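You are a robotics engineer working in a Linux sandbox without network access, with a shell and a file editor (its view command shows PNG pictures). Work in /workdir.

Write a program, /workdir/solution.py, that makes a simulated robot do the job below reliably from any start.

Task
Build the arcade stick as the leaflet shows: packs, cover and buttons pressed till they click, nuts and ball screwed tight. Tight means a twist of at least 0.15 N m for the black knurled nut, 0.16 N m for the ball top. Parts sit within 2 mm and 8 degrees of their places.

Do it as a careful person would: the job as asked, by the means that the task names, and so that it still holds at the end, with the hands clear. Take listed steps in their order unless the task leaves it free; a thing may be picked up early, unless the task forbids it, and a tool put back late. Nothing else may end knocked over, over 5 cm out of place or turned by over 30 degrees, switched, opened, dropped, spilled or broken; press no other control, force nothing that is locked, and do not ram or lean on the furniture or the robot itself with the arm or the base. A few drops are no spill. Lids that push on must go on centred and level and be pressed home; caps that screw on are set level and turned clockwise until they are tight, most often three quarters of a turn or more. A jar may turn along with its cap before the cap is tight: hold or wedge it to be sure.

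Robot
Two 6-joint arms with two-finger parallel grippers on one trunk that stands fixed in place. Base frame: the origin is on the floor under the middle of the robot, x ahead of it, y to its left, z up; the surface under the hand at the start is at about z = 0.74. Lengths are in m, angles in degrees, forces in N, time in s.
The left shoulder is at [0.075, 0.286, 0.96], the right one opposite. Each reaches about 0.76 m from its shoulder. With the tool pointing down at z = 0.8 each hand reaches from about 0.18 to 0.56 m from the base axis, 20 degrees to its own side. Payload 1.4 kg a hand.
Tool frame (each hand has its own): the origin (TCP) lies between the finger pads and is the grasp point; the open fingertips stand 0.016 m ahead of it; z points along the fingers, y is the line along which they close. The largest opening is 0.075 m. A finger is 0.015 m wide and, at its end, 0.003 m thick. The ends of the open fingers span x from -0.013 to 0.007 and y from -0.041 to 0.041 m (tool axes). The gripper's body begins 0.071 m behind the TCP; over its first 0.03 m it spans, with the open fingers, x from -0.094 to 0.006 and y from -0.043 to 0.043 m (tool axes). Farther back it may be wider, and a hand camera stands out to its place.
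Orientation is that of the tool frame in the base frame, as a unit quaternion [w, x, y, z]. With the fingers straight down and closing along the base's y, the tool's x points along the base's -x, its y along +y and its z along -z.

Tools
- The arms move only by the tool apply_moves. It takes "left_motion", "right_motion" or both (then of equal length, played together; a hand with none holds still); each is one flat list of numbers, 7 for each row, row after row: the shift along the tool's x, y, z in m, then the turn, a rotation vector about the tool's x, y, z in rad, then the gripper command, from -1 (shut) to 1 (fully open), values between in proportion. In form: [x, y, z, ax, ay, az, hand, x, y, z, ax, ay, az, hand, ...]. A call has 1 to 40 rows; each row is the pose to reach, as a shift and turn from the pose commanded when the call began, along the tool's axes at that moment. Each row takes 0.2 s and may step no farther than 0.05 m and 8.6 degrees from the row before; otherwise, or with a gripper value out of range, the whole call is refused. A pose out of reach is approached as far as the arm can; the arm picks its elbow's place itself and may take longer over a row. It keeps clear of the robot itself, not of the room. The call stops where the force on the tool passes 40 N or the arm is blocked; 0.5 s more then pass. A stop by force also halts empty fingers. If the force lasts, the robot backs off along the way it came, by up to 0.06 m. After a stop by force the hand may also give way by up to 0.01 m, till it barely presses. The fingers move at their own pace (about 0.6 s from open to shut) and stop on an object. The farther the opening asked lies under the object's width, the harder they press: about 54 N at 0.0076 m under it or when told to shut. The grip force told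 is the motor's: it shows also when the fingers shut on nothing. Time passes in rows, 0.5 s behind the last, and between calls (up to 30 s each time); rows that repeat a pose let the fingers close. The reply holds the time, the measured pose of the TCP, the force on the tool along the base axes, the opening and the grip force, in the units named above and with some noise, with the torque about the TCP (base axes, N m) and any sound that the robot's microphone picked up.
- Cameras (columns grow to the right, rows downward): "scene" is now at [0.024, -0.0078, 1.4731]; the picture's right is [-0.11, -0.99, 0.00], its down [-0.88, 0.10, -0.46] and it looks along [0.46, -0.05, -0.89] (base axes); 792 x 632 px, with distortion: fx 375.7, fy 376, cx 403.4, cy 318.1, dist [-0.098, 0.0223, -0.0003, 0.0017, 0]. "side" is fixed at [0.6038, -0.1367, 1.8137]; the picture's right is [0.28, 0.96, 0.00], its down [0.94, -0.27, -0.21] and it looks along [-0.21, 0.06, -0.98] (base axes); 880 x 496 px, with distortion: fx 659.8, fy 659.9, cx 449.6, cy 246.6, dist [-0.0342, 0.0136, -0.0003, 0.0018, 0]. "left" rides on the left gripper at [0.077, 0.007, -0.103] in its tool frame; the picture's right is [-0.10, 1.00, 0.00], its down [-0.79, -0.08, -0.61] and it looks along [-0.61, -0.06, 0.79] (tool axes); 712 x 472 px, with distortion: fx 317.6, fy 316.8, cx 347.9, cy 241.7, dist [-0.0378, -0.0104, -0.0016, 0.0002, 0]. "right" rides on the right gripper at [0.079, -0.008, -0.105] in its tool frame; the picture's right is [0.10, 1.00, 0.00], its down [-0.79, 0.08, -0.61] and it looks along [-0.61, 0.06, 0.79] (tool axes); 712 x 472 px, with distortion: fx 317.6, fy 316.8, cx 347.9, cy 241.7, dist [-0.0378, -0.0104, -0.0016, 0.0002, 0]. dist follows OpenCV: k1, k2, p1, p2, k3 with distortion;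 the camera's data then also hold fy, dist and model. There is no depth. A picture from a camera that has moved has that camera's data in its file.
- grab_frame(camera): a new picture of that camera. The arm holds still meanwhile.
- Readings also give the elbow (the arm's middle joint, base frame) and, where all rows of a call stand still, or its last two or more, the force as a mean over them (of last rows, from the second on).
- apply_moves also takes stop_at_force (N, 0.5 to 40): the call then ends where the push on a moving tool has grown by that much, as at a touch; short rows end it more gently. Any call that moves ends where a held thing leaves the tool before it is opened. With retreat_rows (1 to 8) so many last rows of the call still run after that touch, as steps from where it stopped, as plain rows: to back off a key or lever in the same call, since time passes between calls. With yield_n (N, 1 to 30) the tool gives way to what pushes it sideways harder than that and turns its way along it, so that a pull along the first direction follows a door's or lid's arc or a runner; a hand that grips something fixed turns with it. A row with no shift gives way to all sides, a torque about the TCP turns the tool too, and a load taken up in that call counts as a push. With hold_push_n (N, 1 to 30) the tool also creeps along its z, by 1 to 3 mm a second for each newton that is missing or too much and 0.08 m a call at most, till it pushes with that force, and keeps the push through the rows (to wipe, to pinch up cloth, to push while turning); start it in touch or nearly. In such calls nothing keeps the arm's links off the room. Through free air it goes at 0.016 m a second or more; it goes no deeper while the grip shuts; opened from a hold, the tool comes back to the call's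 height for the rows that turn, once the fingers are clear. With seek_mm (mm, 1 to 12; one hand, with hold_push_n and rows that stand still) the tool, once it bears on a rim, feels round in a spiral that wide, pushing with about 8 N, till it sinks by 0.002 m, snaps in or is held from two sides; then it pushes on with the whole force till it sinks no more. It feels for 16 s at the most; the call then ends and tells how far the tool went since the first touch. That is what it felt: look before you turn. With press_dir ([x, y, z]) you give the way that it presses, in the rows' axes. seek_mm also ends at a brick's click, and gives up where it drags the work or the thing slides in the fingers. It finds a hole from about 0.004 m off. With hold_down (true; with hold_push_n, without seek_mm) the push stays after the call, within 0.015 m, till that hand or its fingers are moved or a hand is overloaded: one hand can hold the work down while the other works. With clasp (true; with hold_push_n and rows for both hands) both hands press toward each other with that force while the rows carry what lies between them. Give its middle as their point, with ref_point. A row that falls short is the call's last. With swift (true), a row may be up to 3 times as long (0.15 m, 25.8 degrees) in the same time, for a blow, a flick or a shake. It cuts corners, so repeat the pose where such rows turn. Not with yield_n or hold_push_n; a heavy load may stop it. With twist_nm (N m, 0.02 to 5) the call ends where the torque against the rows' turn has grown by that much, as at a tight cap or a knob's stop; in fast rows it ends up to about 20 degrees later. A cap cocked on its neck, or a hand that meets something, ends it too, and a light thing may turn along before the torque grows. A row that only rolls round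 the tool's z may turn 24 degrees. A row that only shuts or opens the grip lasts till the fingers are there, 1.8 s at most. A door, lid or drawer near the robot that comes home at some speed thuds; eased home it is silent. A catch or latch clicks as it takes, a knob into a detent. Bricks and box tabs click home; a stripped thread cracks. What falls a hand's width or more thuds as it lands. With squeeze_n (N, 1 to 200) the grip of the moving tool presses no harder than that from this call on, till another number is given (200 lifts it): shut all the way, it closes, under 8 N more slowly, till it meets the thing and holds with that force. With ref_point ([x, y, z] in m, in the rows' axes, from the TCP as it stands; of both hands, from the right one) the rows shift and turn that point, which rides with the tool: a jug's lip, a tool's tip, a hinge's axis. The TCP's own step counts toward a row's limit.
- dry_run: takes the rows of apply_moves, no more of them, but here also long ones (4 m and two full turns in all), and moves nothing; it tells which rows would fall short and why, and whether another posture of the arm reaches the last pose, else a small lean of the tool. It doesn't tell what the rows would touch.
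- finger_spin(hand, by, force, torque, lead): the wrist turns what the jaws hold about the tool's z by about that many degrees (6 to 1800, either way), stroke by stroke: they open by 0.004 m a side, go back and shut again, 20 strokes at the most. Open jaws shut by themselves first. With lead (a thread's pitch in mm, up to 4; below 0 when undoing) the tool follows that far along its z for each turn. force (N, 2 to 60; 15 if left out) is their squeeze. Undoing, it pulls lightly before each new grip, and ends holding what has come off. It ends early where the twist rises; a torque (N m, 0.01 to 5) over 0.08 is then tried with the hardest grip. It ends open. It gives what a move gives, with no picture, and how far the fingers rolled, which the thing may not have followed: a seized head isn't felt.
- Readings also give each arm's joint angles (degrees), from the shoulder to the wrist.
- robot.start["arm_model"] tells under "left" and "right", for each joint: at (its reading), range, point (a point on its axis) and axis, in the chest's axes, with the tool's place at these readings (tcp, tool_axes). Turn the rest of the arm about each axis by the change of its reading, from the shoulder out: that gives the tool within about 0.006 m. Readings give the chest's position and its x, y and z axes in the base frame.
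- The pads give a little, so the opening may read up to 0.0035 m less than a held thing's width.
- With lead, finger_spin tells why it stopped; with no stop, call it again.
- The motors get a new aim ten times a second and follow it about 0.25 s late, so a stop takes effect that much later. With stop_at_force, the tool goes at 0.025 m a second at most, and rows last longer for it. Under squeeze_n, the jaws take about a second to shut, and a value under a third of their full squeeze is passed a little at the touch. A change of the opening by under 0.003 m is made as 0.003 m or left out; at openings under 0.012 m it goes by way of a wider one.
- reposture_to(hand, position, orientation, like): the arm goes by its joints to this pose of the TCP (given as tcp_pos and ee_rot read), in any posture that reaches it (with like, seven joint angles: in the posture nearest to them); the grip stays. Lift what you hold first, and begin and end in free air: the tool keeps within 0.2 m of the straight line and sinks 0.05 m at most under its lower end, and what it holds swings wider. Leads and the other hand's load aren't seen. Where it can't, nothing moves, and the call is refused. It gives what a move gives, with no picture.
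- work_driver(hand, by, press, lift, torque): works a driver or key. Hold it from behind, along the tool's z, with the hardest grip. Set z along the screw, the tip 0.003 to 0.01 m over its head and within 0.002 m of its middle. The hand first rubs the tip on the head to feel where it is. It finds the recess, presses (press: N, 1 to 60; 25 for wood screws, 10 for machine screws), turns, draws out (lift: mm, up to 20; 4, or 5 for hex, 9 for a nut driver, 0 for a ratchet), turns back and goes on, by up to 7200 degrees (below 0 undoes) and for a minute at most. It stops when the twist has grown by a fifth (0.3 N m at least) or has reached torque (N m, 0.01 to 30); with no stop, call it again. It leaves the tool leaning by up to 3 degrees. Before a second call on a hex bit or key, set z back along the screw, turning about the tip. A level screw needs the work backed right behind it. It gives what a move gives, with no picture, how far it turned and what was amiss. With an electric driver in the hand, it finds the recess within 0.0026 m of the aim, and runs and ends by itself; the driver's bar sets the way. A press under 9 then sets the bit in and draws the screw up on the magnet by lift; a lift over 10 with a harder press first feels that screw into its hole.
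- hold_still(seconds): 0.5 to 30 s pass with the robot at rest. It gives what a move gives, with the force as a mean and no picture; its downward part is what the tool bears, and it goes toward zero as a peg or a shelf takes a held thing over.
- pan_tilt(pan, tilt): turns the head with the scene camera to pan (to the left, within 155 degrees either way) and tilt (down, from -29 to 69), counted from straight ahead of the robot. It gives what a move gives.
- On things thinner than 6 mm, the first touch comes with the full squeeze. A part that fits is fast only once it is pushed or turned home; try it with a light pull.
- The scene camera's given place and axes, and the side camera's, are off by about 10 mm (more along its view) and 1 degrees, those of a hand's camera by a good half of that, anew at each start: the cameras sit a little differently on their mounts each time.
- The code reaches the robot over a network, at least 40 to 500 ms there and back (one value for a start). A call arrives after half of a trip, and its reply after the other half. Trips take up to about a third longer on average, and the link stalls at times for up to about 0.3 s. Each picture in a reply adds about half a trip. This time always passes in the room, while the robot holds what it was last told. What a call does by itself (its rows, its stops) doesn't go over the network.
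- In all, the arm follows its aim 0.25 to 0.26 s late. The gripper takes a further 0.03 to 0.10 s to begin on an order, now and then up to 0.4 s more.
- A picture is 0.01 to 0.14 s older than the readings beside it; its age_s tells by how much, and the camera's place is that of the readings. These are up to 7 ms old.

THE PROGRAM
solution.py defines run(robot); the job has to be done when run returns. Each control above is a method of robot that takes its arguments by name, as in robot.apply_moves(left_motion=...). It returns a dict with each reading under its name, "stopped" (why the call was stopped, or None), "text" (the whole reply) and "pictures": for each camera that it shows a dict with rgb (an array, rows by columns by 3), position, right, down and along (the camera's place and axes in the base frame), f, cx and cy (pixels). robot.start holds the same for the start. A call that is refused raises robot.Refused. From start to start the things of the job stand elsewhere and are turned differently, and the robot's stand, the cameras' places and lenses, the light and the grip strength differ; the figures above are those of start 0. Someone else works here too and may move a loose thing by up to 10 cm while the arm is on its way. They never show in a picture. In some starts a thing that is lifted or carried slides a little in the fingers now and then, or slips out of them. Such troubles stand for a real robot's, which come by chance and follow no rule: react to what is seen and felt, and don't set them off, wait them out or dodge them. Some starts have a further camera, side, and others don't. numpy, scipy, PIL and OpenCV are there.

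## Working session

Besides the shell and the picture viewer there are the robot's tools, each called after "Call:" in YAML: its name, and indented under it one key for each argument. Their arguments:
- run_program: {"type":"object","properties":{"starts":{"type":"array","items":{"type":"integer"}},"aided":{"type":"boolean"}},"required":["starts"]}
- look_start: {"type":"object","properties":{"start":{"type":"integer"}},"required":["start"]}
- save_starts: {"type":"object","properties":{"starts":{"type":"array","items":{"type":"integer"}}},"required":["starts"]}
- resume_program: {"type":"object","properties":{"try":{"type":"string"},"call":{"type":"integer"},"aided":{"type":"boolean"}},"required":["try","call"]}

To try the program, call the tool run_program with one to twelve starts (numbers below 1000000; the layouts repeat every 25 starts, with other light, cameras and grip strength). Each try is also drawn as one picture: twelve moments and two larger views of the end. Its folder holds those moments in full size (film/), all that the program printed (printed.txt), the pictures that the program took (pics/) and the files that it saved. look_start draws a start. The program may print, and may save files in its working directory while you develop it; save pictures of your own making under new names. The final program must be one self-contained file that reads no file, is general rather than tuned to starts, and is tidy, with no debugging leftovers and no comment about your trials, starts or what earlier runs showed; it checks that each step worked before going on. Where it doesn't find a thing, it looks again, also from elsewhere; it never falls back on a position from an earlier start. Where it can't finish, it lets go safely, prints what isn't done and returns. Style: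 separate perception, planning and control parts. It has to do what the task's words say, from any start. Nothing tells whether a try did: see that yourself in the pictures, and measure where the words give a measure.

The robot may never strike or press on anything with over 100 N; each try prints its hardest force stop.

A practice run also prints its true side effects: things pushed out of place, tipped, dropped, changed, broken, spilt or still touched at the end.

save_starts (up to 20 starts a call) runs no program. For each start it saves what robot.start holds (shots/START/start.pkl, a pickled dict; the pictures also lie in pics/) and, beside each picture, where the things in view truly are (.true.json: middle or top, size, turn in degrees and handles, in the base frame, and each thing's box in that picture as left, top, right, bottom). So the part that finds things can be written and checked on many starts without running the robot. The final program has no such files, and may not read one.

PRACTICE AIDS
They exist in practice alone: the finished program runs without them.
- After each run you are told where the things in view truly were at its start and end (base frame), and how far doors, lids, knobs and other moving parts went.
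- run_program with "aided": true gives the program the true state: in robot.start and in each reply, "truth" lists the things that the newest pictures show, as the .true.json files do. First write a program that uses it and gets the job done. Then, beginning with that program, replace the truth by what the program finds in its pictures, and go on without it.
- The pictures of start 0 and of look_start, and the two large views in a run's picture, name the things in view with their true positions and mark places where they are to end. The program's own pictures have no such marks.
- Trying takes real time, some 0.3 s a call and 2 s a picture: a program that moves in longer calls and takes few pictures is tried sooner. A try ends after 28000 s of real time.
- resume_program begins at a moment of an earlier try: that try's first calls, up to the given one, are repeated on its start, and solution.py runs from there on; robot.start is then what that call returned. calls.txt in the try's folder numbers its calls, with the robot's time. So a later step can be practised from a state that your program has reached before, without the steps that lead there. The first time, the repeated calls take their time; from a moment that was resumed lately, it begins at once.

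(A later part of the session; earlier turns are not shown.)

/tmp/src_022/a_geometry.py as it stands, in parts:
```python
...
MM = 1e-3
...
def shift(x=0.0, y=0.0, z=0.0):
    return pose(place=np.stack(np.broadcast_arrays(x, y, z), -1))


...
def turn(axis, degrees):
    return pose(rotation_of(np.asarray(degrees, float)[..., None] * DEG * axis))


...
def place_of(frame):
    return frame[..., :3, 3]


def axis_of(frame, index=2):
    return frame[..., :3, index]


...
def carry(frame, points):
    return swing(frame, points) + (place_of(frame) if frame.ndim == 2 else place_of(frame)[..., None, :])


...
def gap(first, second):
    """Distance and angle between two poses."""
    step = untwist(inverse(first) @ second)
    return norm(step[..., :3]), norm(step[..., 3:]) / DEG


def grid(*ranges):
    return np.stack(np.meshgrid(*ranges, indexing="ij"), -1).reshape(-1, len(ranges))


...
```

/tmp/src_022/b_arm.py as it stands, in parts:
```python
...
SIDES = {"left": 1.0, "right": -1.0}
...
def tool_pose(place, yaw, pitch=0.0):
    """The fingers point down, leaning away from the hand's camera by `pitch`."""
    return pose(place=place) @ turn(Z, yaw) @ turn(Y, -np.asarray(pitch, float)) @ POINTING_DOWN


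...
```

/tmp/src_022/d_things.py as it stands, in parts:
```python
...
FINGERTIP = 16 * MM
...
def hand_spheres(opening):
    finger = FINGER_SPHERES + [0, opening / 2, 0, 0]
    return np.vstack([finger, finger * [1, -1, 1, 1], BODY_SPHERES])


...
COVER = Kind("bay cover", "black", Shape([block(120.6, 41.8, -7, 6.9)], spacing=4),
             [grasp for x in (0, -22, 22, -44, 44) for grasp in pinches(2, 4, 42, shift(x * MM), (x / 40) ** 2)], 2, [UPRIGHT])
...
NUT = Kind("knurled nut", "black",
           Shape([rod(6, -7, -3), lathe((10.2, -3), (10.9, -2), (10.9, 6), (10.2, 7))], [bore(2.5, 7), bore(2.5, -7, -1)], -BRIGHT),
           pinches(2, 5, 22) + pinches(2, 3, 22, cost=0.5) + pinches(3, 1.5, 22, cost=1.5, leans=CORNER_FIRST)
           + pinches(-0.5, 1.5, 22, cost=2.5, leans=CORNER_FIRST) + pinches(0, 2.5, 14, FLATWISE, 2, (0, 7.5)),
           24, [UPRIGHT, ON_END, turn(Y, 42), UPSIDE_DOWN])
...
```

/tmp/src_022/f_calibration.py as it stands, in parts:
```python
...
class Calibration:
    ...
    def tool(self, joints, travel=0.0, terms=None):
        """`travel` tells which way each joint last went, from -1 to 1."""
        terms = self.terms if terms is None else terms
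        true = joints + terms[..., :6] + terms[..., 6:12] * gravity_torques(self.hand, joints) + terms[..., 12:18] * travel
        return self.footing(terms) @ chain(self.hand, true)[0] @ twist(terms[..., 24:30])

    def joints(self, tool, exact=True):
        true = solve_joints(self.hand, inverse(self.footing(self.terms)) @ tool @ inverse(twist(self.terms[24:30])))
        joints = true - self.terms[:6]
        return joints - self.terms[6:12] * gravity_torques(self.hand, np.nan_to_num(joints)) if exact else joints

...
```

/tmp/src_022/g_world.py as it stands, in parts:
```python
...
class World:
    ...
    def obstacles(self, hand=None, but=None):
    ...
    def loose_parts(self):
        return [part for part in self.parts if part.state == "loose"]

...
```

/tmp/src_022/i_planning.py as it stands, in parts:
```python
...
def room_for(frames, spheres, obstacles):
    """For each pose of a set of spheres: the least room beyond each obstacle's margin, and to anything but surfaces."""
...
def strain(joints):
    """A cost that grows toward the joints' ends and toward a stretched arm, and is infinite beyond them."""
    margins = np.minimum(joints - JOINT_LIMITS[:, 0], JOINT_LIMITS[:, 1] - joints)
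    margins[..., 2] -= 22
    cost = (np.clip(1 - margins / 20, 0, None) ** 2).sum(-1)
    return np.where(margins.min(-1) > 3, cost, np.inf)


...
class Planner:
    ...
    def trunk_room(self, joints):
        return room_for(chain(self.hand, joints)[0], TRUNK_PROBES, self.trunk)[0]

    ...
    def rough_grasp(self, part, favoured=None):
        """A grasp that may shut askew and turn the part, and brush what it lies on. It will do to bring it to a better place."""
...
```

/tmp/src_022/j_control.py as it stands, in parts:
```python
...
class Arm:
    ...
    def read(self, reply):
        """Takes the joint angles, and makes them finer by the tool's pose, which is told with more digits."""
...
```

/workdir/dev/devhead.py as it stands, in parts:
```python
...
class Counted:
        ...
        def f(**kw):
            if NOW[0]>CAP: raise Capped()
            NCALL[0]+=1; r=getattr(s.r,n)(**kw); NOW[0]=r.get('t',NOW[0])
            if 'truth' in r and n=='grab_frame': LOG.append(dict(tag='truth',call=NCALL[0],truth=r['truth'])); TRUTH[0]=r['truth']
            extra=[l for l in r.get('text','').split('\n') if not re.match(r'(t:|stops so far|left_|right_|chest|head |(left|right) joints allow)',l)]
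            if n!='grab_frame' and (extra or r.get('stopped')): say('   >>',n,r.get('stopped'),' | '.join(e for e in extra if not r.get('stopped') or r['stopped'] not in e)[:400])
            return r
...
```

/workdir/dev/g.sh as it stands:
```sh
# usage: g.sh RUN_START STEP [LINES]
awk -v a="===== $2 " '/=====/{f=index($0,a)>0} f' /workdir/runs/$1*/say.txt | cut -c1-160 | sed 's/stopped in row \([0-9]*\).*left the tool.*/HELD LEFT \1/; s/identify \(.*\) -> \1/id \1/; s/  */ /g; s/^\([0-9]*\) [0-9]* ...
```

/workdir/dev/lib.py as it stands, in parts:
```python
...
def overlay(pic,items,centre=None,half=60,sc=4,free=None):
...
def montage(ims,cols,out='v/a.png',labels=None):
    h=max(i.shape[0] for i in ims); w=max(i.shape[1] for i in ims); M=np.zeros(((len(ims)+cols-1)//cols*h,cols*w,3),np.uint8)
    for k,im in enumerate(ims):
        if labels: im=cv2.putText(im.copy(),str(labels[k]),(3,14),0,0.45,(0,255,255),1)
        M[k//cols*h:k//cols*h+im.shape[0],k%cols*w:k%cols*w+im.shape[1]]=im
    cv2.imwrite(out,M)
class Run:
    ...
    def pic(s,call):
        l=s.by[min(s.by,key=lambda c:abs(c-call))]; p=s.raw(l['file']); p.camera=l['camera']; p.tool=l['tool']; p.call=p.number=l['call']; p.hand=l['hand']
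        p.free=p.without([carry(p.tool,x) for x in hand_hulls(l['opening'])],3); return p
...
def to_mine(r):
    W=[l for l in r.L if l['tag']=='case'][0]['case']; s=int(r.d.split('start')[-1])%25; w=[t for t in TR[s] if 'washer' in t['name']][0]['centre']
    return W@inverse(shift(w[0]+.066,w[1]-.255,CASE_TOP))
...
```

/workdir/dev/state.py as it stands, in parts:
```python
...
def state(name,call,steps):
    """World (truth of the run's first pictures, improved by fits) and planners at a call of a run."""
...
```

View /workdir/v/a.png

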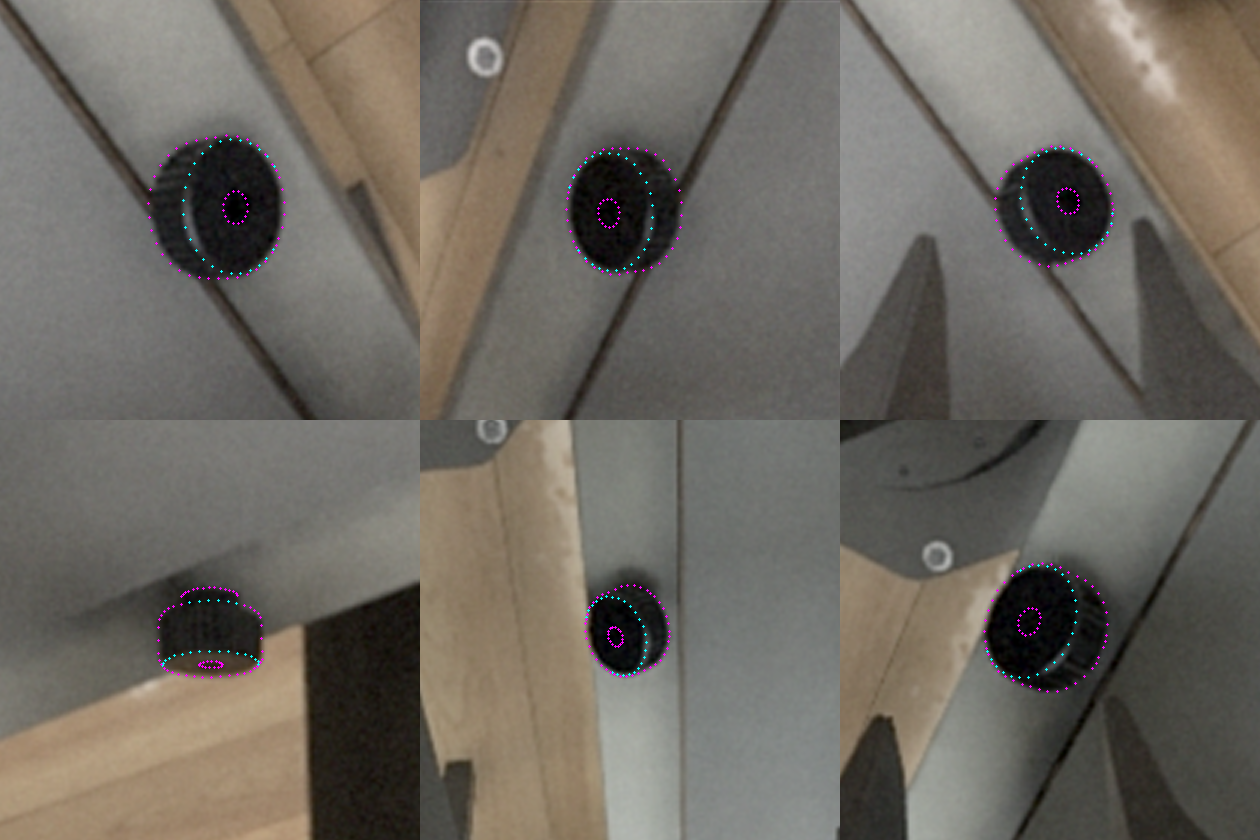

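```bash
cd /workdir; cat > /tmp/a2.py <<'E'
exec(open('dev/state.py').read())
for name,call,steps in (('023_start398',205,5),('021_start385',140,4)):
    r,W,PL=state(name,call,steps)
    nut=[p for p in W.loose_parts() if p.kind is NUT and p.frame[2,2]<.9][0]
    print(name,place_of(nut.frame),[ (p.kind.name,place_of(p.frame).round(3)) for p in W.loose_parts() if gap(p.frame,nut.frame)[0]<.13])
    for h in SIDES:
        pl=PL[h]; g=pl.rough_grasp(nut); print(h,'rough',g.cost,g.tool[:3].round(3).tolist())
        top=carry(nut.frame,np.array([0,0,.003]))
        res=[]
        for yaw in range(-180,180,10):
            pitch,roll=grid(np.arange(-45,61,5),np.arange(-30,31,5)).T
            T=tool_pose(top,yaw+0*pitch,pitch)@turn(X,roll)@shift(0,0,.002-FINGERTIP)
            J=pl.calibration.joints(T,exact=False); ok=np.isfinite(strain(J))
            if not ok.any(): continue
            T,J,pitch,roll=T[ok],J[ok],pitch[ok],roll[ok]
            tr=pl.trunk_room(J)+.015
            rm=room_for(T,hand_spheres(.029),W.obstacles(h,nut))[0]
            off=np.degrees(np.arcsin(abs(axis_of(T,1)@axis_of(nut.frame))))
            good=(rm>-.0005)&(off<25)
            if good.any():
                k=np.where(good,np.minimum(tr,.02)-off/5000,-1).argmax(); print('  yaw',yaw,'pitch',pitch[k],'roll',roll[k],'trunk %.1f room %.1f off %.0f'%(tr[k]/MM,rm[k]/MM,off[k]),J[k].round())
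E
python3 /tmp/a2.py; grep -rn "would meet" runs/0[12]*/say.txt | cut -c1-260 | head -20; ls dev
```

```text
023_start398 [0.21 0.19 0.75] [('knurled nut', array([0.21, 0.19, 0.75])), ('ball top', array([0.23, 0.27, 0.77])), ('white button', array([0.26, 0.12, 0.76]))]
left rough 7.299438487209362 [[-0.47, -0.866, -0.171, 0.209], [-0.814, 0.5, -0.296, 0.196], [0.342, 0.0, -0.94, 0.766]]
  yaw -180 pitch -5 roll 25 trunk -45.6 room 1.5 off 20 [  63.   20.  147.   32.  104. -113.]
  yaw -170 pitch 0 roll 25 trunk -38.1 room 1.5 off 25 [  57.   22.  142.   38.   98. -111.]
  yaw -160 pitch 5 roll 15 trunk -27.2 room -0.4 off 24 [  48.   15.  146.   33.   90. -112.]
  yaw -150 pitch -45 roll 0 trunk -63.7 room 2.2 off 20 [ 87.  38. 150.  15. 127. -54.]
  yaw -140 pitch -45 roll -5 trunk -63.3 room 1.3 off 21 [ 86.  38. 147.  18. 127. -47.]
  yaw -130 pitch -45 roll -15 trunk -60.4 room 1.6 off 16 [ 87.  39. 147.  16. 129. -40.]
  yaw -120 pitch -45 roll -20 trunk -57.7 room 0.7 off 17 [ 85.  41. 143.  21. 130. -33.]
  yaw -110 pitch -25 roll -15 trunk -46.1 room 2.0 off 24 [ 71.  23. 150.  15. 116. -39.]
  yaw -100 pitch -25 roll -20 trunk -47.4 room 1.5 off 22 [ 71.  26. 147.  18. 118. -30.]
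  yaw -90 pitch -20 roll -20 trunk -40.7 room 1.7 off 23 [ 67.  24. 146.  19. 115. -24.]
  yaw -80 pitch -25 roll -20 trunk -31.8 room 1.2 off 24 [ 64.  31. 137.  29. 114. -16.]
  yaw -70 pitch -25 roll -20 trunk -20.9 room 1.2 off 23 [ 60.  34. 132.  34. 112.  -9.]
  yaw -60 pitch -20 roll -15 trunk -3.8 room 2.6 off 24 [ 53.  30. 132.  34. 106.  -7.]
  yaw -50 pitch -15 roll -10 trunk -2.6 room 1.9 off 23 [ 46.  27. 134.  33. 100.  -4.]
  yaw -40 pitch -15 roll -5 trunk -0.3 room 0.5 off 22 [ 39.  28. 132.  34.  94.  -1.]
  yaw -30 pitch -10 roll -5 trunk -5.1 room 1.1 off 16 [ 36.  23. 136.  30.  93.   6.]
  yaw -20 pitch -10 roll -5 trunk -4.8 room 1.1 off 10 [ 33.  24. 136.  30.  91.  13.]
  yaw -10 pitch -10 roll -5 trunk -4.5 room -0.2 off 3 [ 30.  23. 136.  31.  90.  20.]
  yaw 0 pitch -10 roll 10 trunk -5.5 room -0.4 off 6 [ 17.  20. 143.  23.  76.  17.]
  yaw 10 pitch -10 roll 10 trunk -5.1 room 2.6 off 1 [ 14.  18. 145.  20.  76.  25.]
  yaw 20 pitch -10 roll 5 trunk -3.3 room 1.0 off 10 [ 15.  18. 146.  21.  79.  36.]
  yaw 30 pitch -15 roll 5 trunk 1.8 room -0.4 off 17 [ 10.  20. 145.  22.  76.  40.]
  yaw 40 pitch -15 roll 5 trunk 3.1 room 0.5 off 22 [  8.  18. 149.  19.  75.  48.]
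  yaw 170 pitch -10 roll 30 trunk -46.6 room -0.1 off 19 [  70.   23.  149.   29.  111. -112.]
right rough inf [[-0.707, 0.195, -0.68, 0.215], [0.0, 0.961, 0.276, 0.189], [0.707, 0.195, -0.68, 0.76]]
  yaw -180 pitch 20 roll 10 trunk -16.5 room 1.3 off 5 [  73.   62.   58.   53.   71. -106.]
  yaw -170 pitch 15 roll 15 trunk -19.4 room 2.1 off 15 [  73.   57.   69.   44.   73. -115.]
  yaw -160 pitch -30 roll 0 trunk -44.8 room 3.3 off 13 [  89.   56.   82.   26.  121. -115.]
  yaw -150 pitch -40 roll -15 trunk -64.0 room 1.1 off 5 [  92.   64.   73.   34.  135. -115.]
  yaw -40 pitch -15 roll -10 trunk 2.7 room 1.3 off 19 [ 67.  53.  82.  27.  82. 110.]
  yaw -30 pitch -10 roll -10 trunk -3.5 room 2.4 off 13 [68. 56. 74. 35. 85. 99.]
  yaw -20 pitch -10 roll -10 trunk -5.4 room 2.4 off 7 [67. 59. 67. 40. 83. 88.]
  yaw -10 pitch -10 roll -5 trunk -6.3 room -0.2 off 3 [67. 71. 43. 59. 82. 77.]
  yaw 0 pitch -5 roll -5 trunk -12.0 room 2.2 off 4 [69. 74. 36. 64. 87. 69.]
  yaw 10 pitch -5 roll -10 trunk -13.9 room 0.1 off 14 [68. 71. 43. 57. 84. 59.]
  yaw 20 pitch 5 roll -5 trunk -25.1 room -0.1 off 17 [72. 71. 41. 58. 94. 51.]
  yaw 30 pitch 5 roll -5 trunk -25.4 room -0.3 off 24 [72. 74. 35. 61. 93. 41.]
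  yaw 40 pitch 45 roll 5 trunk -36.5 room 1.5 off 21 [ 84.  49.  92.   2. 126.  36.]
  yaw 50 pitch 35 roll 10 trunk -38.1 room 1.3 off 21 [ 82.  53.  81.  17. 119.  29.]
  yaw 60 pitch 35 roll 15 trunk -39.6 room 1.7 off 21 [ 83.  52.  83.  14. 120.  21.]
  yaw 70 pitch 35 roll 15 trunk -39.2 room 1.7 off 25 [ 82.  49.  89.   6. 114.  10.]
  yaw 80 pitch 35 roll 20 trunk -41.3 room 1.9 off 23 [ 83.  49.  92.   1. 114.   2.]
  yaw 90 pitch 30 roll 20 trunk -40.2 room 1.4 off 24 [ 82.  49.  90.   5. 108.  -8.]
  yaw 100 pitch 25 roll 20 trunk -39.2 room 0.7 off 24 [ 81.  50.  87.  10. 104. -18.]
  yaw 110 pitch 30 roll 20 trunk -37.1 room 1.9 off 24 [ 79.  46.  96.  -1.  95. -27.]
  yaw 120 pitch 10 roll 25 trunk -37.9 room 0.5 off 14 [ 83.  54.  78.  21. 107. -38.]
  yaw 130 pitch 25 roll 10 trunk -30.9 room 1.4 off 25 [ 74.  52.  80.  22.  78. -51.]
  yaw 140 pitch 25 roll 10 trunk -27.7 room 0.6 off 20 [ 73.  53.  77.  26.  75. -62.]
  yaw 150 pitch 20 roll 5 trunk -24.6 room 0.6 off 17 [ 74.  61.  60.  46.  75. -74.]
  yaw 160 pitch 20 roll 0 trunk -21.3 room 0.1 off 13 [ 73.  72.  37.  66.  73. -87.]
  yaw 170 pitch 20 roll 5 trunk -23.2 room 2.5 off 4 [ 73.  66.  50.  58.  73. -96.]
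021_start385 [0.19 0.02 0.75] [('knurled nut', array([ 0.21, -0.09,  0.76])), ('knurled nut', array([0.2 , 0.02, 0.75]))]
left rough 5.915650864830521 [[-0.492, 0.846, -0.207, 0.196], [0.853, 0.516, 0.079, 0.023], [0.174, -0.137, -0.975, 0.768]]
  yaw -180 pitch 5 roll 10 trunk -32.3 room 5.6 off 20 [  69.   31.  118.   41.   90. -114.]
  yaw -170 pitch 20 roll -10 trunk -17.1 room 4.6 off 13 [  56.   22.  133.   23.   68. -114.]
  yaw -160 pitch 20 roll 0 trunk -17.5 room 4.4 off 25 [  58.   27.  124.   33.   71. -105.]
  yaw -150 pitch 40 roll -20 trunk -14.6 room 1.6 off 22 [ 45.  21. 145.  -0.  49. -95.]
  yaw -140 pitch 10 roll -20 trunk -33.0 room 2.6 off 18 [ 68.  16. 148.  -6.  88. -72.]
  yaw -130 pitch 5 roll -15 trunk -35.0 room 4.2 off 25 [ 71.  20. 139.   5.  94. -61.]
  yaw -120 pitch 10 roll -20 trunk -35.9 room 3.2 off 22 [ 71.  18. 144.  -4.  97. -50.]
  yaw -110 pitch 10 roll -20 trunk -35.9 room 4.0 off 22 [ 73.  20. 141.  -1. 101. -39.]
  yaw -100 pitch 15 roll -20 trunk -37.6 room 4.7 off 21 [ 72.  19. 143.  -4. 102. -30.]
  yaw -90 pitch 5 roll -15 trunk -33.0 room 4.5 off 24 [ 72.  26. 128.  16. 103. -21.]
  yaw -80 pitch -20 roll -15 trunk -25.2 room 2.5 off 24 [ 73.  49.  94.  54. 108. -10.]
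  yaw -70 pitch -20 roll -10 trunk -7.8 room 1.2 off 25 [ 68.  51.  90.  58. 101.  -4.]
  yaw -60 pitch -15 roll -5 trunk 3.7 room 0.5 off 23 [63. 47. 95. 53. 94.  1.]
  yaw -50 pitch -15 roll -5 trunk 2.8 room 0.5 off 17 [61. 47. 95. 54. 92.  8.]
  yaw -40 pitch -15 roll -5 trunk 0.9 room 0.5 off 11 [59. 47. 95. 54. 90. 16.]
  yaw -30 pitch -10 roll -5 trunk -4.5 room 2.0 off 4 [ 58.  42. 102.  47.  90.  25.]
  yaw -20 pitch -10 roll 0 trunk -4.8 room 2.3 off 1 [ 54.  39. 107.  42.  85.  31.]
  yaw -10 pitch -10 roll -5 trunk -4.8 room 0.1 off 9 [ 54.  40. 106.  45.  87.  41.]
  yaw 0 pitch -10 roll 0 trunk -5.0 room 0.9 off 13 [ 50.  36. 113.  37.  83.  48.]
  yaw 10 pitch -10 roll 0 trunk -5.1 room 1.8 off 19 [ 49.  34. 117.  34.  82.  57.]
  yaw 20 pitch -10 roll 0 trunk -5.1 room 0.5 off 25 [ 48.  32. 121.  31.  81.  66.]
  yaw 30 pitch -15 roll 15 trunk -5.8 room 1.3 off 19 [ 43.  24. 140.   5.  72.  74.]
  yaw 40 pitch -15 roll 15 trunk -5.6 room 3.1 off 23 [ 44.  22. 145.  -1.  75.  86.]
  yaw 50 pitch -5 roll 15 trunk -14.6 room 4.1 off 25 [ 53.  17. 148.  -1.  89. 101.]
  yaw 150 pitch -45 roll 20 trunk -58.4 room 0.6 off 13 [  94.   40.  140.    1.  139. -108.]
  yaw 160 pitch -10 roll 30 trunk -45.7 room -0.2 off 24 [  82.   42.  111.   50.  112. -113.]
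  yaw 170 pitch -25 roll -5 trunk -45.0 room 4.9 off 1 [  82.   23.  149.   -5.  113. -113.]
right rough 7.739796555859805 [[-0.6, 0.733, -0.32, 0.199], [0.781, 0.623, -0.035, 0.025], [0.174, -0.271, -0.947, 0.769]]
  yaw -180 pitch 10 roll 10 trunk -21.8 room 5.2 off 19 [  67.   30.  118.   26.   76. -115.]
  yaw -170 pitch -5 roll -15 trunk -37.0 room 4.1 off 6 [  78.   43.   98.   50.   99. -114.]
  yaw -160 pitch -25 roll -25 trunk -47.4 room 0.1 off 0 [  88.   48.  100.   47.  120. -106.]
  yaw -150 pitch -30 roll -25 trunk -55.9 room -0.1 off 5 [  90.   44.  112.   32.  126. -114.]
  yaw -60 pitch -15 roll -5 trunk 3.0 room 0.5 off 23 [ 56.  29. 128.  11.  78. 114.]
  yaw -50 pitch -15 roll -5 trunk 4.6 room 0.5 off 17 [ 54.  31. 124.  16.  76. 103.]
  yaw -40 pitch -15 roll -5 trunk 4.1 room 0.5 off 11 [ 53.  34. 118.  21.  75.  91.]
  yaw -30 pitch -10 roll 0 trunk 0.7 room 1.3 off 7 [ 55.  39. 107.  35.  79.  82.]
  yaw -20 pitch -10 roll 0 trunk 0.5 room 2.3 off 1 [ 56.  41. 102.  39.  80.  72.]
  yaw -10 pitch -10 roll -5 trunk -0.6 room 0.1 off 9 [ 55.  40. 104.  35.  78.  63.]
  yaw 0 pitch -10 roll 0 trunk 0.2 room 0.9 off 13 [57. 46. 93. 46. 81. 54.]
  yaw 10 pitch -10 roll 10 trunk -0.4 room 1.3 off 12 [61. 55. 77. 62. 88. 47.]
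  yaw 20 pitch -10 roll 10 trunk -0.5 room 3.0 off 18 [63. 56. 74. 63. 90. 39.]
  yaw 30 pitch -15 roll 15 trunk 2.2 room 1.3 off 19 [65. 65. 59. 76. 93. 30.]
  yaw 40 pitch -15 roll 15 trunk 2.2 room 3.1 off 23 [67. 65. 59. 75. 96. 23.]
  yaw 50 pitch -15 roll 20 trunk -7.1 room 1.9 off 21 [ 71.  67.  57.  76. 103.  17.]
  yaw 60 pitch -20 roll 20 trunk -14.6 room 2.1 off 23 [ 73.  71.  51.  81. 105.   9.]
  yaw 70 pitch -20 roll 20 trunk -25.2 room 3.1 off 23 [ 75.  67.  58.  76. 108.   2.]
  yaw 80 pitch -20 roll 20 trunk -34.3 room 3.8 off 22 [ 77.  63.  65.  69. 110.  -6.]
  yaw 90 pitch 0 roll 15 trunk -30.7 room 4.9 off 25 [ 76.  41. 100.  34. 104. -18.]
  yaw 100 pitch 20 roll 15 trunk -33.3 room 3.1 off 24 [ 72.  27. 127.   1.  93. -29.]
  yaw 110 pitch 35 roll 15 trunk -27.7 room 1.7 off 24 [ 65.  24. 141. -21.  77. -39.]
  yaw 120 pitch 45 roll 10 trunk -15.1 room -0.4 off 24 [ 56.  27. 139. -20.  56. -52.]
  yaw 130 pitch 25 roll -5 trunk -12.7 room -0.5 off 22 [ 61.  36. 108.  31.  64. -73.]
  yaw 140 pitch 20 roll -20 trunk -2.5 room 0.7 off 23 [ 63.  52.  81.  64.  67. -88.]
  yaw 150 pitch 20 roll -20 trunk -3.7 room 0.4 off 16 [ 64.  54.  77.  68.  69. -97.]
  yaw 160 pitch 20 roll -15 trunk -7.1 room 0.1 off 8 [  65.   50.   83.   64.   72. -104.]
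  yaw 170 pitch 20 roll -5 trunk -9.1 room 3.0 off 4 [  65.   43.   96.   52.   72. -111.]
runs/011_start335/say.txt:1:33 42s    >> apply_moves None left hand out of reach, approached as far as the arm can: row 8 (row 8: the arm would meet the robot's body; short by 0.011 m and 19.0 degrees)
runs/012_start348/say.txt:1:27 42s    >> apply_moves None left hand out of reach, approached as far as the arm can: row 17 (row 17: the arm would meet the robot's body; short by 0.02 m and 0.0 degrees)
runs/021_start385/say.txt:170:311 691s    >> apply_moves None left hand out of reach, approached as far as the arm can: row 8 (row 8: the arm would meet the robot's body; short by 0.004 m and 0.0 degrees)
runs/023_start398/say.txt:144:267 583s    >> apply_moves None right hand out of reach, approached as far as the arm can: row 9 (row 9: the arm would meet the robot's body; short by 0.008 m and 13.0 degrees)
runs/023_start398/say.txt:239:560 1242s    >> apply_moves None right hand out of reach, approached as far as the arm can: row 9 (row 9: the arm would meet the robot's body; short by 0.003 m and 5.0 degrees)
arm0.py
balls.pkl
base0.py
brief.py
build.py
cal.pkl
cam0.py
caseba.py
core0.py
devhead.py
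dry.pkl
e1.py
e2.py
e3.py
e4.py
e5.py
e6.py
e7.py
e8.py
e9.py
ed.py
f.sh
fake.py
fingba.py
g.sh
id0.pkl
id1.pkl
kin0.py
kinfit.py
lib.py
logonly.py
mk_nuts.py
mont.py
nuts.pkl
p2.sh
r1.py
resume.py
state.py
t_aim.py
t_all.py
t_ball.py
t_ball0.py
t_cal.py
t_case.py
t_col.py
t_dims.py
t_dry.py
t_dry2.py
t_dry3.py
t_dry4.py
t_find.py
t_fits.py
t_fric.py
t_ghost.py
t_held.py
t_held2.py
t_hyp.py
t_hyp2.py
t_id.py
t_id2.py
t_look.py
t_mc.py
t_moved.py
t_nutfeat.py
t_nuts.py
t_over.py
t_plan.py
t_plays.py
t_push.py
t_reach.py
t_replay.py
t_scenes.py
t_seat.py
t_show.py
t_slide.py
t_spots.py
t_targets.py
t_v.py
t_why.py
t_why2.py
t_zoom.py
truth.pkl
```

```bash
cd /workdir; bash dev/g.sh 023_start404 2 70; echo; cat runs/023_start404/printed.txt | head -20
```

```text
125 ===== 2 bay cover cpu 34
128 id bay cover views 1 rivals 0 score 1.14 tilt 1 slant 25 [ 0.29 0.75 -0.26] [372.95 183.76 754.74]
128 id knurled nut views 1 rivals 0 score 1.44 tilt 0 slant 37 [0.57 0.18 0.1 ] [455.28 99.51 755.1 ]
128 id dust washer views 1 rivals 0 score 1.18 tilt 1 slant 35 [2.06 1.01 0.24] [437.44 157.78 757.94]
130 id bay cover views 2 rivals 0 score 0.81 tilt 1 slant 32 [0.2 0.29 0.53] [373.15 184.05 755.27]
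130 take bay cover left cost 2.5 lean 23 width 0.042 rough False
133 id bay cover views 3 rivals 0 score 1.00 tilt 1 slant 5 [ 0.27 -0.16 0.56] [373.42 183.89 755.83]
134 at grasp [-0.95 1.05 0.15 -0.03 0.06 0.13]
135 gripped 0.0408 51.2 0.042
137 held bay cover evidence 0.69 0.85 0.72 support 0.90 43 [-0.3 -0.07 0.75 0.22 -0.52 -0.43]
137 hover cost 1.8 lean 23
138 >> apply_moves HELD LEFT 11
138 MISHAP the left arm was stopped: HELD LEFT 11
141 ===== 2 bay cover cpu 37
150 id bay cover views 1 rivals 0 score 0.64 tilt 9 slant 28 [ 15.08 -10.59 -0.63] [412.21 202.97 754.37]
152 id bay cover views 1 rivals 0 score 0.49 tilt 1 slant 40 [27.44 32.49 0.07] [424.57 246.05 755.07]
154 id bay cover views 1 rivals 0 score 0.61 tilt 0 slant 46 [-19.41 29.22 -0.05] [377.72 242.78 754.95]
157 case [501.16 -97.91 797.11] support 0.88
159 id bay cover views 1 rivals 2 score 0.35 tilt 1 slant 38 [-24.13 44.23 0.14] [ 476.7 -177.1 805.14]
161 id bay cover views 1 rivals 0 score 0.56 tilt 0 slant 36 [29.26 2.24 0.1 ] [ 530.09 -219.1 805.1 ]
161 id green button views 1 rivals 0 score 1.56 tilt 1 slant 38 [-0.68 1. -0.04] [ 501.7 -290.73 762.46]
163 id bay cover views 1 rivals 0 score 0.61 tilt 0 slant 25 [25.68 1.69 0.18] [ 526.52 -219.65 805.18]
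188 id bay cover views 1 rivals 1 score 0.67 tilt 0 slant 39 [-15.64 -48.62 0.13] [412.55 200.76 755.13]
190 id bay cover views 1 rivals 0 score 0.49 tilt 0 slant 36 [-11.8 -41.1 0.19] [416.39 208.28 755.19]
192 id bay cover views 1 rivals 0 score 0.57 tilt 12 slant 41 [-19.9 -45.16 0.54] [408.3 204.22 755.54]
196 id bay cover views 1 rivals 3 score 0.37 tilt 0 slant 25 [-41.63 13.86 0.05] [426.78 90.05 755.05]
198 id bay cover views 1 rivals 0 score 0.73 tilt 14 slant 32 [ 10.06 -37.67 3.73] [478.47 38.53 758.73]
200 id bay cover views 1 rivals 0 score 0.61 tilt 0 slant 53 [ -4.28 -31.39 50.02] [464.12 44.81 805.02]
204 id bay cover views 1 rivals 0 score 0.83 tilt 1 slant 19 [28.45 46.56 -0.11] [563.49 249.81 754.89]
206 id bay cover views 1 rivals 1 score 0.46 tilt 0 slant 36 [-48.46 -12.04 0.12] [515.03 237.77 755.01]
208 id bay cover views 1 rivals 1 score 0.57 tilt 0 slant 37 [10.04 13.41 0.1 ] [573.53 263.22 754.99]
210 id bay cover views 1 rivals 0 score 0.52 tilt 0 slant 51 [ 22.66 -45.89 0.09] [586.15 203.92 754.98]
216 id bay cover views 1 rivals 0 score 0.43 tilt 0 slant 32 [-5.68 -1.28 0.04] [470.54 53. 755.04]
218 id bay cover views 1 rivals 0 score 0.92 tilt 13 slant 43 [-47.68 -48.9 -3.97] [428.54 5.38 751.03]
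220 id bay cover views 1 rivals 1 score 0.56 tilt 1 slant 64 [ 15.89 -51.01 53.93] [444.42 -45.63 804.95]
223 id bay cover views 1 rivals 0 score 0.66 tilt 1 slant 34 [ 2.43 -27.62 53.48] [430.96 -22.25 804.51]
228 id bay cover views 1 rivals 0 score 0.73 tilt 2 slant 26 [ -1.9 -71.4 2.8] [421.49 213.62 749.8 ]
230 id bay cover views 1 rivals 0 score 0.97 tilt 13 slant 40 [-27.94 -33.36 0.25] [395.46 251.66 747.25]
232 id bay cover views 1 rivals 0 score 0.77 tilt 0 slant 31 [ 21.62 -12.26 7.8 ] [417.08 239.4 755.05]
234 id bay cover views 1 rivals 0 score 0.47 tilt 0 slant 43 [ -8.02 -29.39 -0.02] [409.06 210.01 755.03]
236 id bay cover views 1 rivals 0 score 0.59 tilt 1 slant 47 [-18.64 -11.86 0.04] [398.44 227.55 755.09]
241 id bay cover views 1 rivals 1 score 0.36 tilt 1 slant 38 [ 25.21 -58.69 0.04] [ 422.19 -197.69 805.04]
241 id red button views 1 rivals 0 score 1.65 tilt 1 slant 30 [-0.41 0.55 -0.09] [ 365.95 -222.05 762.41]
243 id bay cover views 1 rivals 3 score 0.39 tilt 3 slant 36 [ 63.06 49.95 -49.31] [460.04 -89.05 755.69]
246 id bay cover views 1 rivals 0 score 0.39 tilt 0 slant 50 [ 44.59 -65.11 0.06] [ 441.57 -204.1 805.06]
251 id bay cover views 1 rivals 0 score 0.38 tilt 0 slant 32 [35.04 59.67 -0. ] [ 483.66 -210.09 805. ]
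251 id white button views 1 rivals 0 score 1.79 tilt 0 slant 17 [-5.35 5.4 1.52] [ 383.94 -297.73 762.36]
253 id bay cover views 1 rivals 1 score 0.46 tilt 8 slant 31 [ 12.08 25.2 -49.86] [ 460.7 -244.56 755.14]
255 id bay cover views 1 rivals 1 score 0.62 tilt 1 slant 21 [ 13.65 25.89 -49.18] [ 462.27 -243.87 755.82]
255 id red button views 1 rivals 0 score 1.74 tilt 0 slant 43 [-0.81 0.79 0.04] [ 486.5 -368.1 762.54]
257 MISHAP no bay cover was found 
259 ===== 2 bay cover cpu 57
264 case [ 498.67 -100.53 798.55] support 0.88
268 id bay cover views 1 rivals 1 score 0.35 tilt 0 slant 40 [43.72 9.45 0.1 ] [ 521.89 -207.87 805.1 ]
270 id bay cover views 1 rivals 0 score 0.56 tilt 0 slant 39 [50.6 -1.5 0.11] [ 528.76 -218.82 805.11]
270 id green button views 1 rivals 0 score 1.44 tilt 0 slant 40 [-1. 1.43 0.03] [ 501.81 -290.61 762.53]
272 id bay cover views 1 rivals 0 score 0.45 tilt 0 slant 21 [-33.76 38.63 0.02] [ 444.41 -178.69 805.02]
272 id red button views 1 rivals 0 score 1.40 tilt 1 slant 35 [-1.29 1.23 -0.07] [ 365.52 -221.75 762.43]
275 case [499.2 -98.79 797.86] support 0.88
301 id bay cover views 1 rivals 0 score 0.56 tilt 0 slant 27 [19.54 -5.94 0.08] [411. 205.28 755.08]
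301 id dust washer views 1 rivals 0 score 1.18 tilt 1 slant 38 [ 4.31 -1.9 8.88] [436.39 158.51 757.88]
301 id ball top views 1 rivals 2 score 0.06 tilt 0 slant 29 [-25.07 -16.54 0.01] [414.7 208.66 765.11]
303 id bay cover views 1 rivals 0 score 0.61 tilt 1 slant 41 [33.83 36.33 0.12] [425.29 247.55 755.12]
305 id bay cover views 1 rivals 0 score 0.47 tilt 0 slant 55 [ 54.94 -40.83 -0.01] [446.4 170.39 754.99]
309 id bay cover views 1 rivals 0 score 0.75 tilt 0 slant 24 [ 8.38 -19.54 -0.05] [412.78 213.09 754.95]
309 identify ball top -> red button views 1 rivals 1 score 0.32 tilt 85 slant 31 [-7.43 2.38 -1.28] [437.72 225.35 763.82]
311 id bay cover views 1 rivals 0 score 0.60 tilt 1 slant 39 [ 6.07 -31.99 -0.08] [410.47 200.63 754.92]
313 id bay cover views 1 rivals 0 score 0.51 tilt 0 slant 45 [ 13.38 -32.92 0. ] [417.78 199.7 755. ]
317 id bay cover views 1 rivals 0 score 0.69 tilt 1 slant 21 [-11.83 11.9 0.14] [408.83 204.63 755.14]
317 id knurled nut views 1 rivals 0 score 1.49 tilt 0 slant 44 [ 0.98 -0.42 0.05] [455.41 97.67 755.05]

mishap: something is in the way of the left hand
mishap: something is in the way of the left hand
mishap: the left arm was stopped: stopped in row 11 (left hand): the held thing left the tool; the commanded pose is now the measured one
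mishap: no bay cover was found
mishap: no bay cover was found
mishap: no bay cover was found
mishap: no bay cover was found
mishap: something is in the way of the left hand
mishap: something is in the way of the left hand
capped
```

```bash
cd /workdir; cat > /tmp/a3.py <<'E'
exec(open('dev/lib.py').read())
r=Run('023_start404'); ims=[]; M=to_mine(r)
for c in sorted(r.truths):
    for t in r.truths[c]:
        if 'cover' in t['name'] and 130<c<240: print(c,carry(M,np.array(t['centre'])).round(4),t['yaw'],t['size'] if 'size' in t else '')
for c in (133,150,152,154,188,230):
    p=r.pic(c); f=[l for l in r.L if l['tag']=='fit' and l['call']==p.call and l['kind']=='bay cover'][-1]; ims.append(overlay(p,[(COVER.shape,f['frame'])],half=200,sc=1.1))
montage(ims,3)
E
python3 /tmp/a3.py | awk 'NR%3==1'
```

```text
133 [0.37 0.18 0.76] -90.0 [0.121, 0.042, 0.014]
148 [0.41 0.21 0.78] -124.0 [0.121, 0.042, 0.014]
154 [0.41 0.21 0.78] -124.0 [0.121, 0.042, 0.014]
161 [0.41 0.21 0.78] -124.0 [0.121, 0.042, 0.014]
168 [0.41 0.21 0.78] -124.0 [0.121, 0.042, 0.014]
175 [0.41 0.21 0.78] -124.0 [0.121, 0.042, 0.014]
181 [0.41 0.21 0.78] -124.0 [0.121, 0.042, 0.014]
188 [0.41 0.21 0.78] -124.0 [0.121, 0.042, 0.014]
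194 [0.41 0.21 0.78] -124.0 [0.121, 0.042, 0.014]
200 [0.41 0.21 0.78] -124.0 [0.121, 0.042, 0.014]
206 [0.41 0.21 0.78] -124.0 [0.121, 0.042, 0.014]
212 [0.41 0.21 0.78] -124.0 [0.121, 0.042, 0.014]
218 [0.41 0.21 0.78] -124.0 [0.121, 0.042, 0.014]
225 [0.41 0.21 0.78] -124.0 [0.121, 0.042, 0.014]
232 [0.41 0.21 0.78] -124.0 [0.121, 0.042, 0.014]
238 [0.41 0.21 0.78] -124.0 [0.121, 0.042, 0.014]
```

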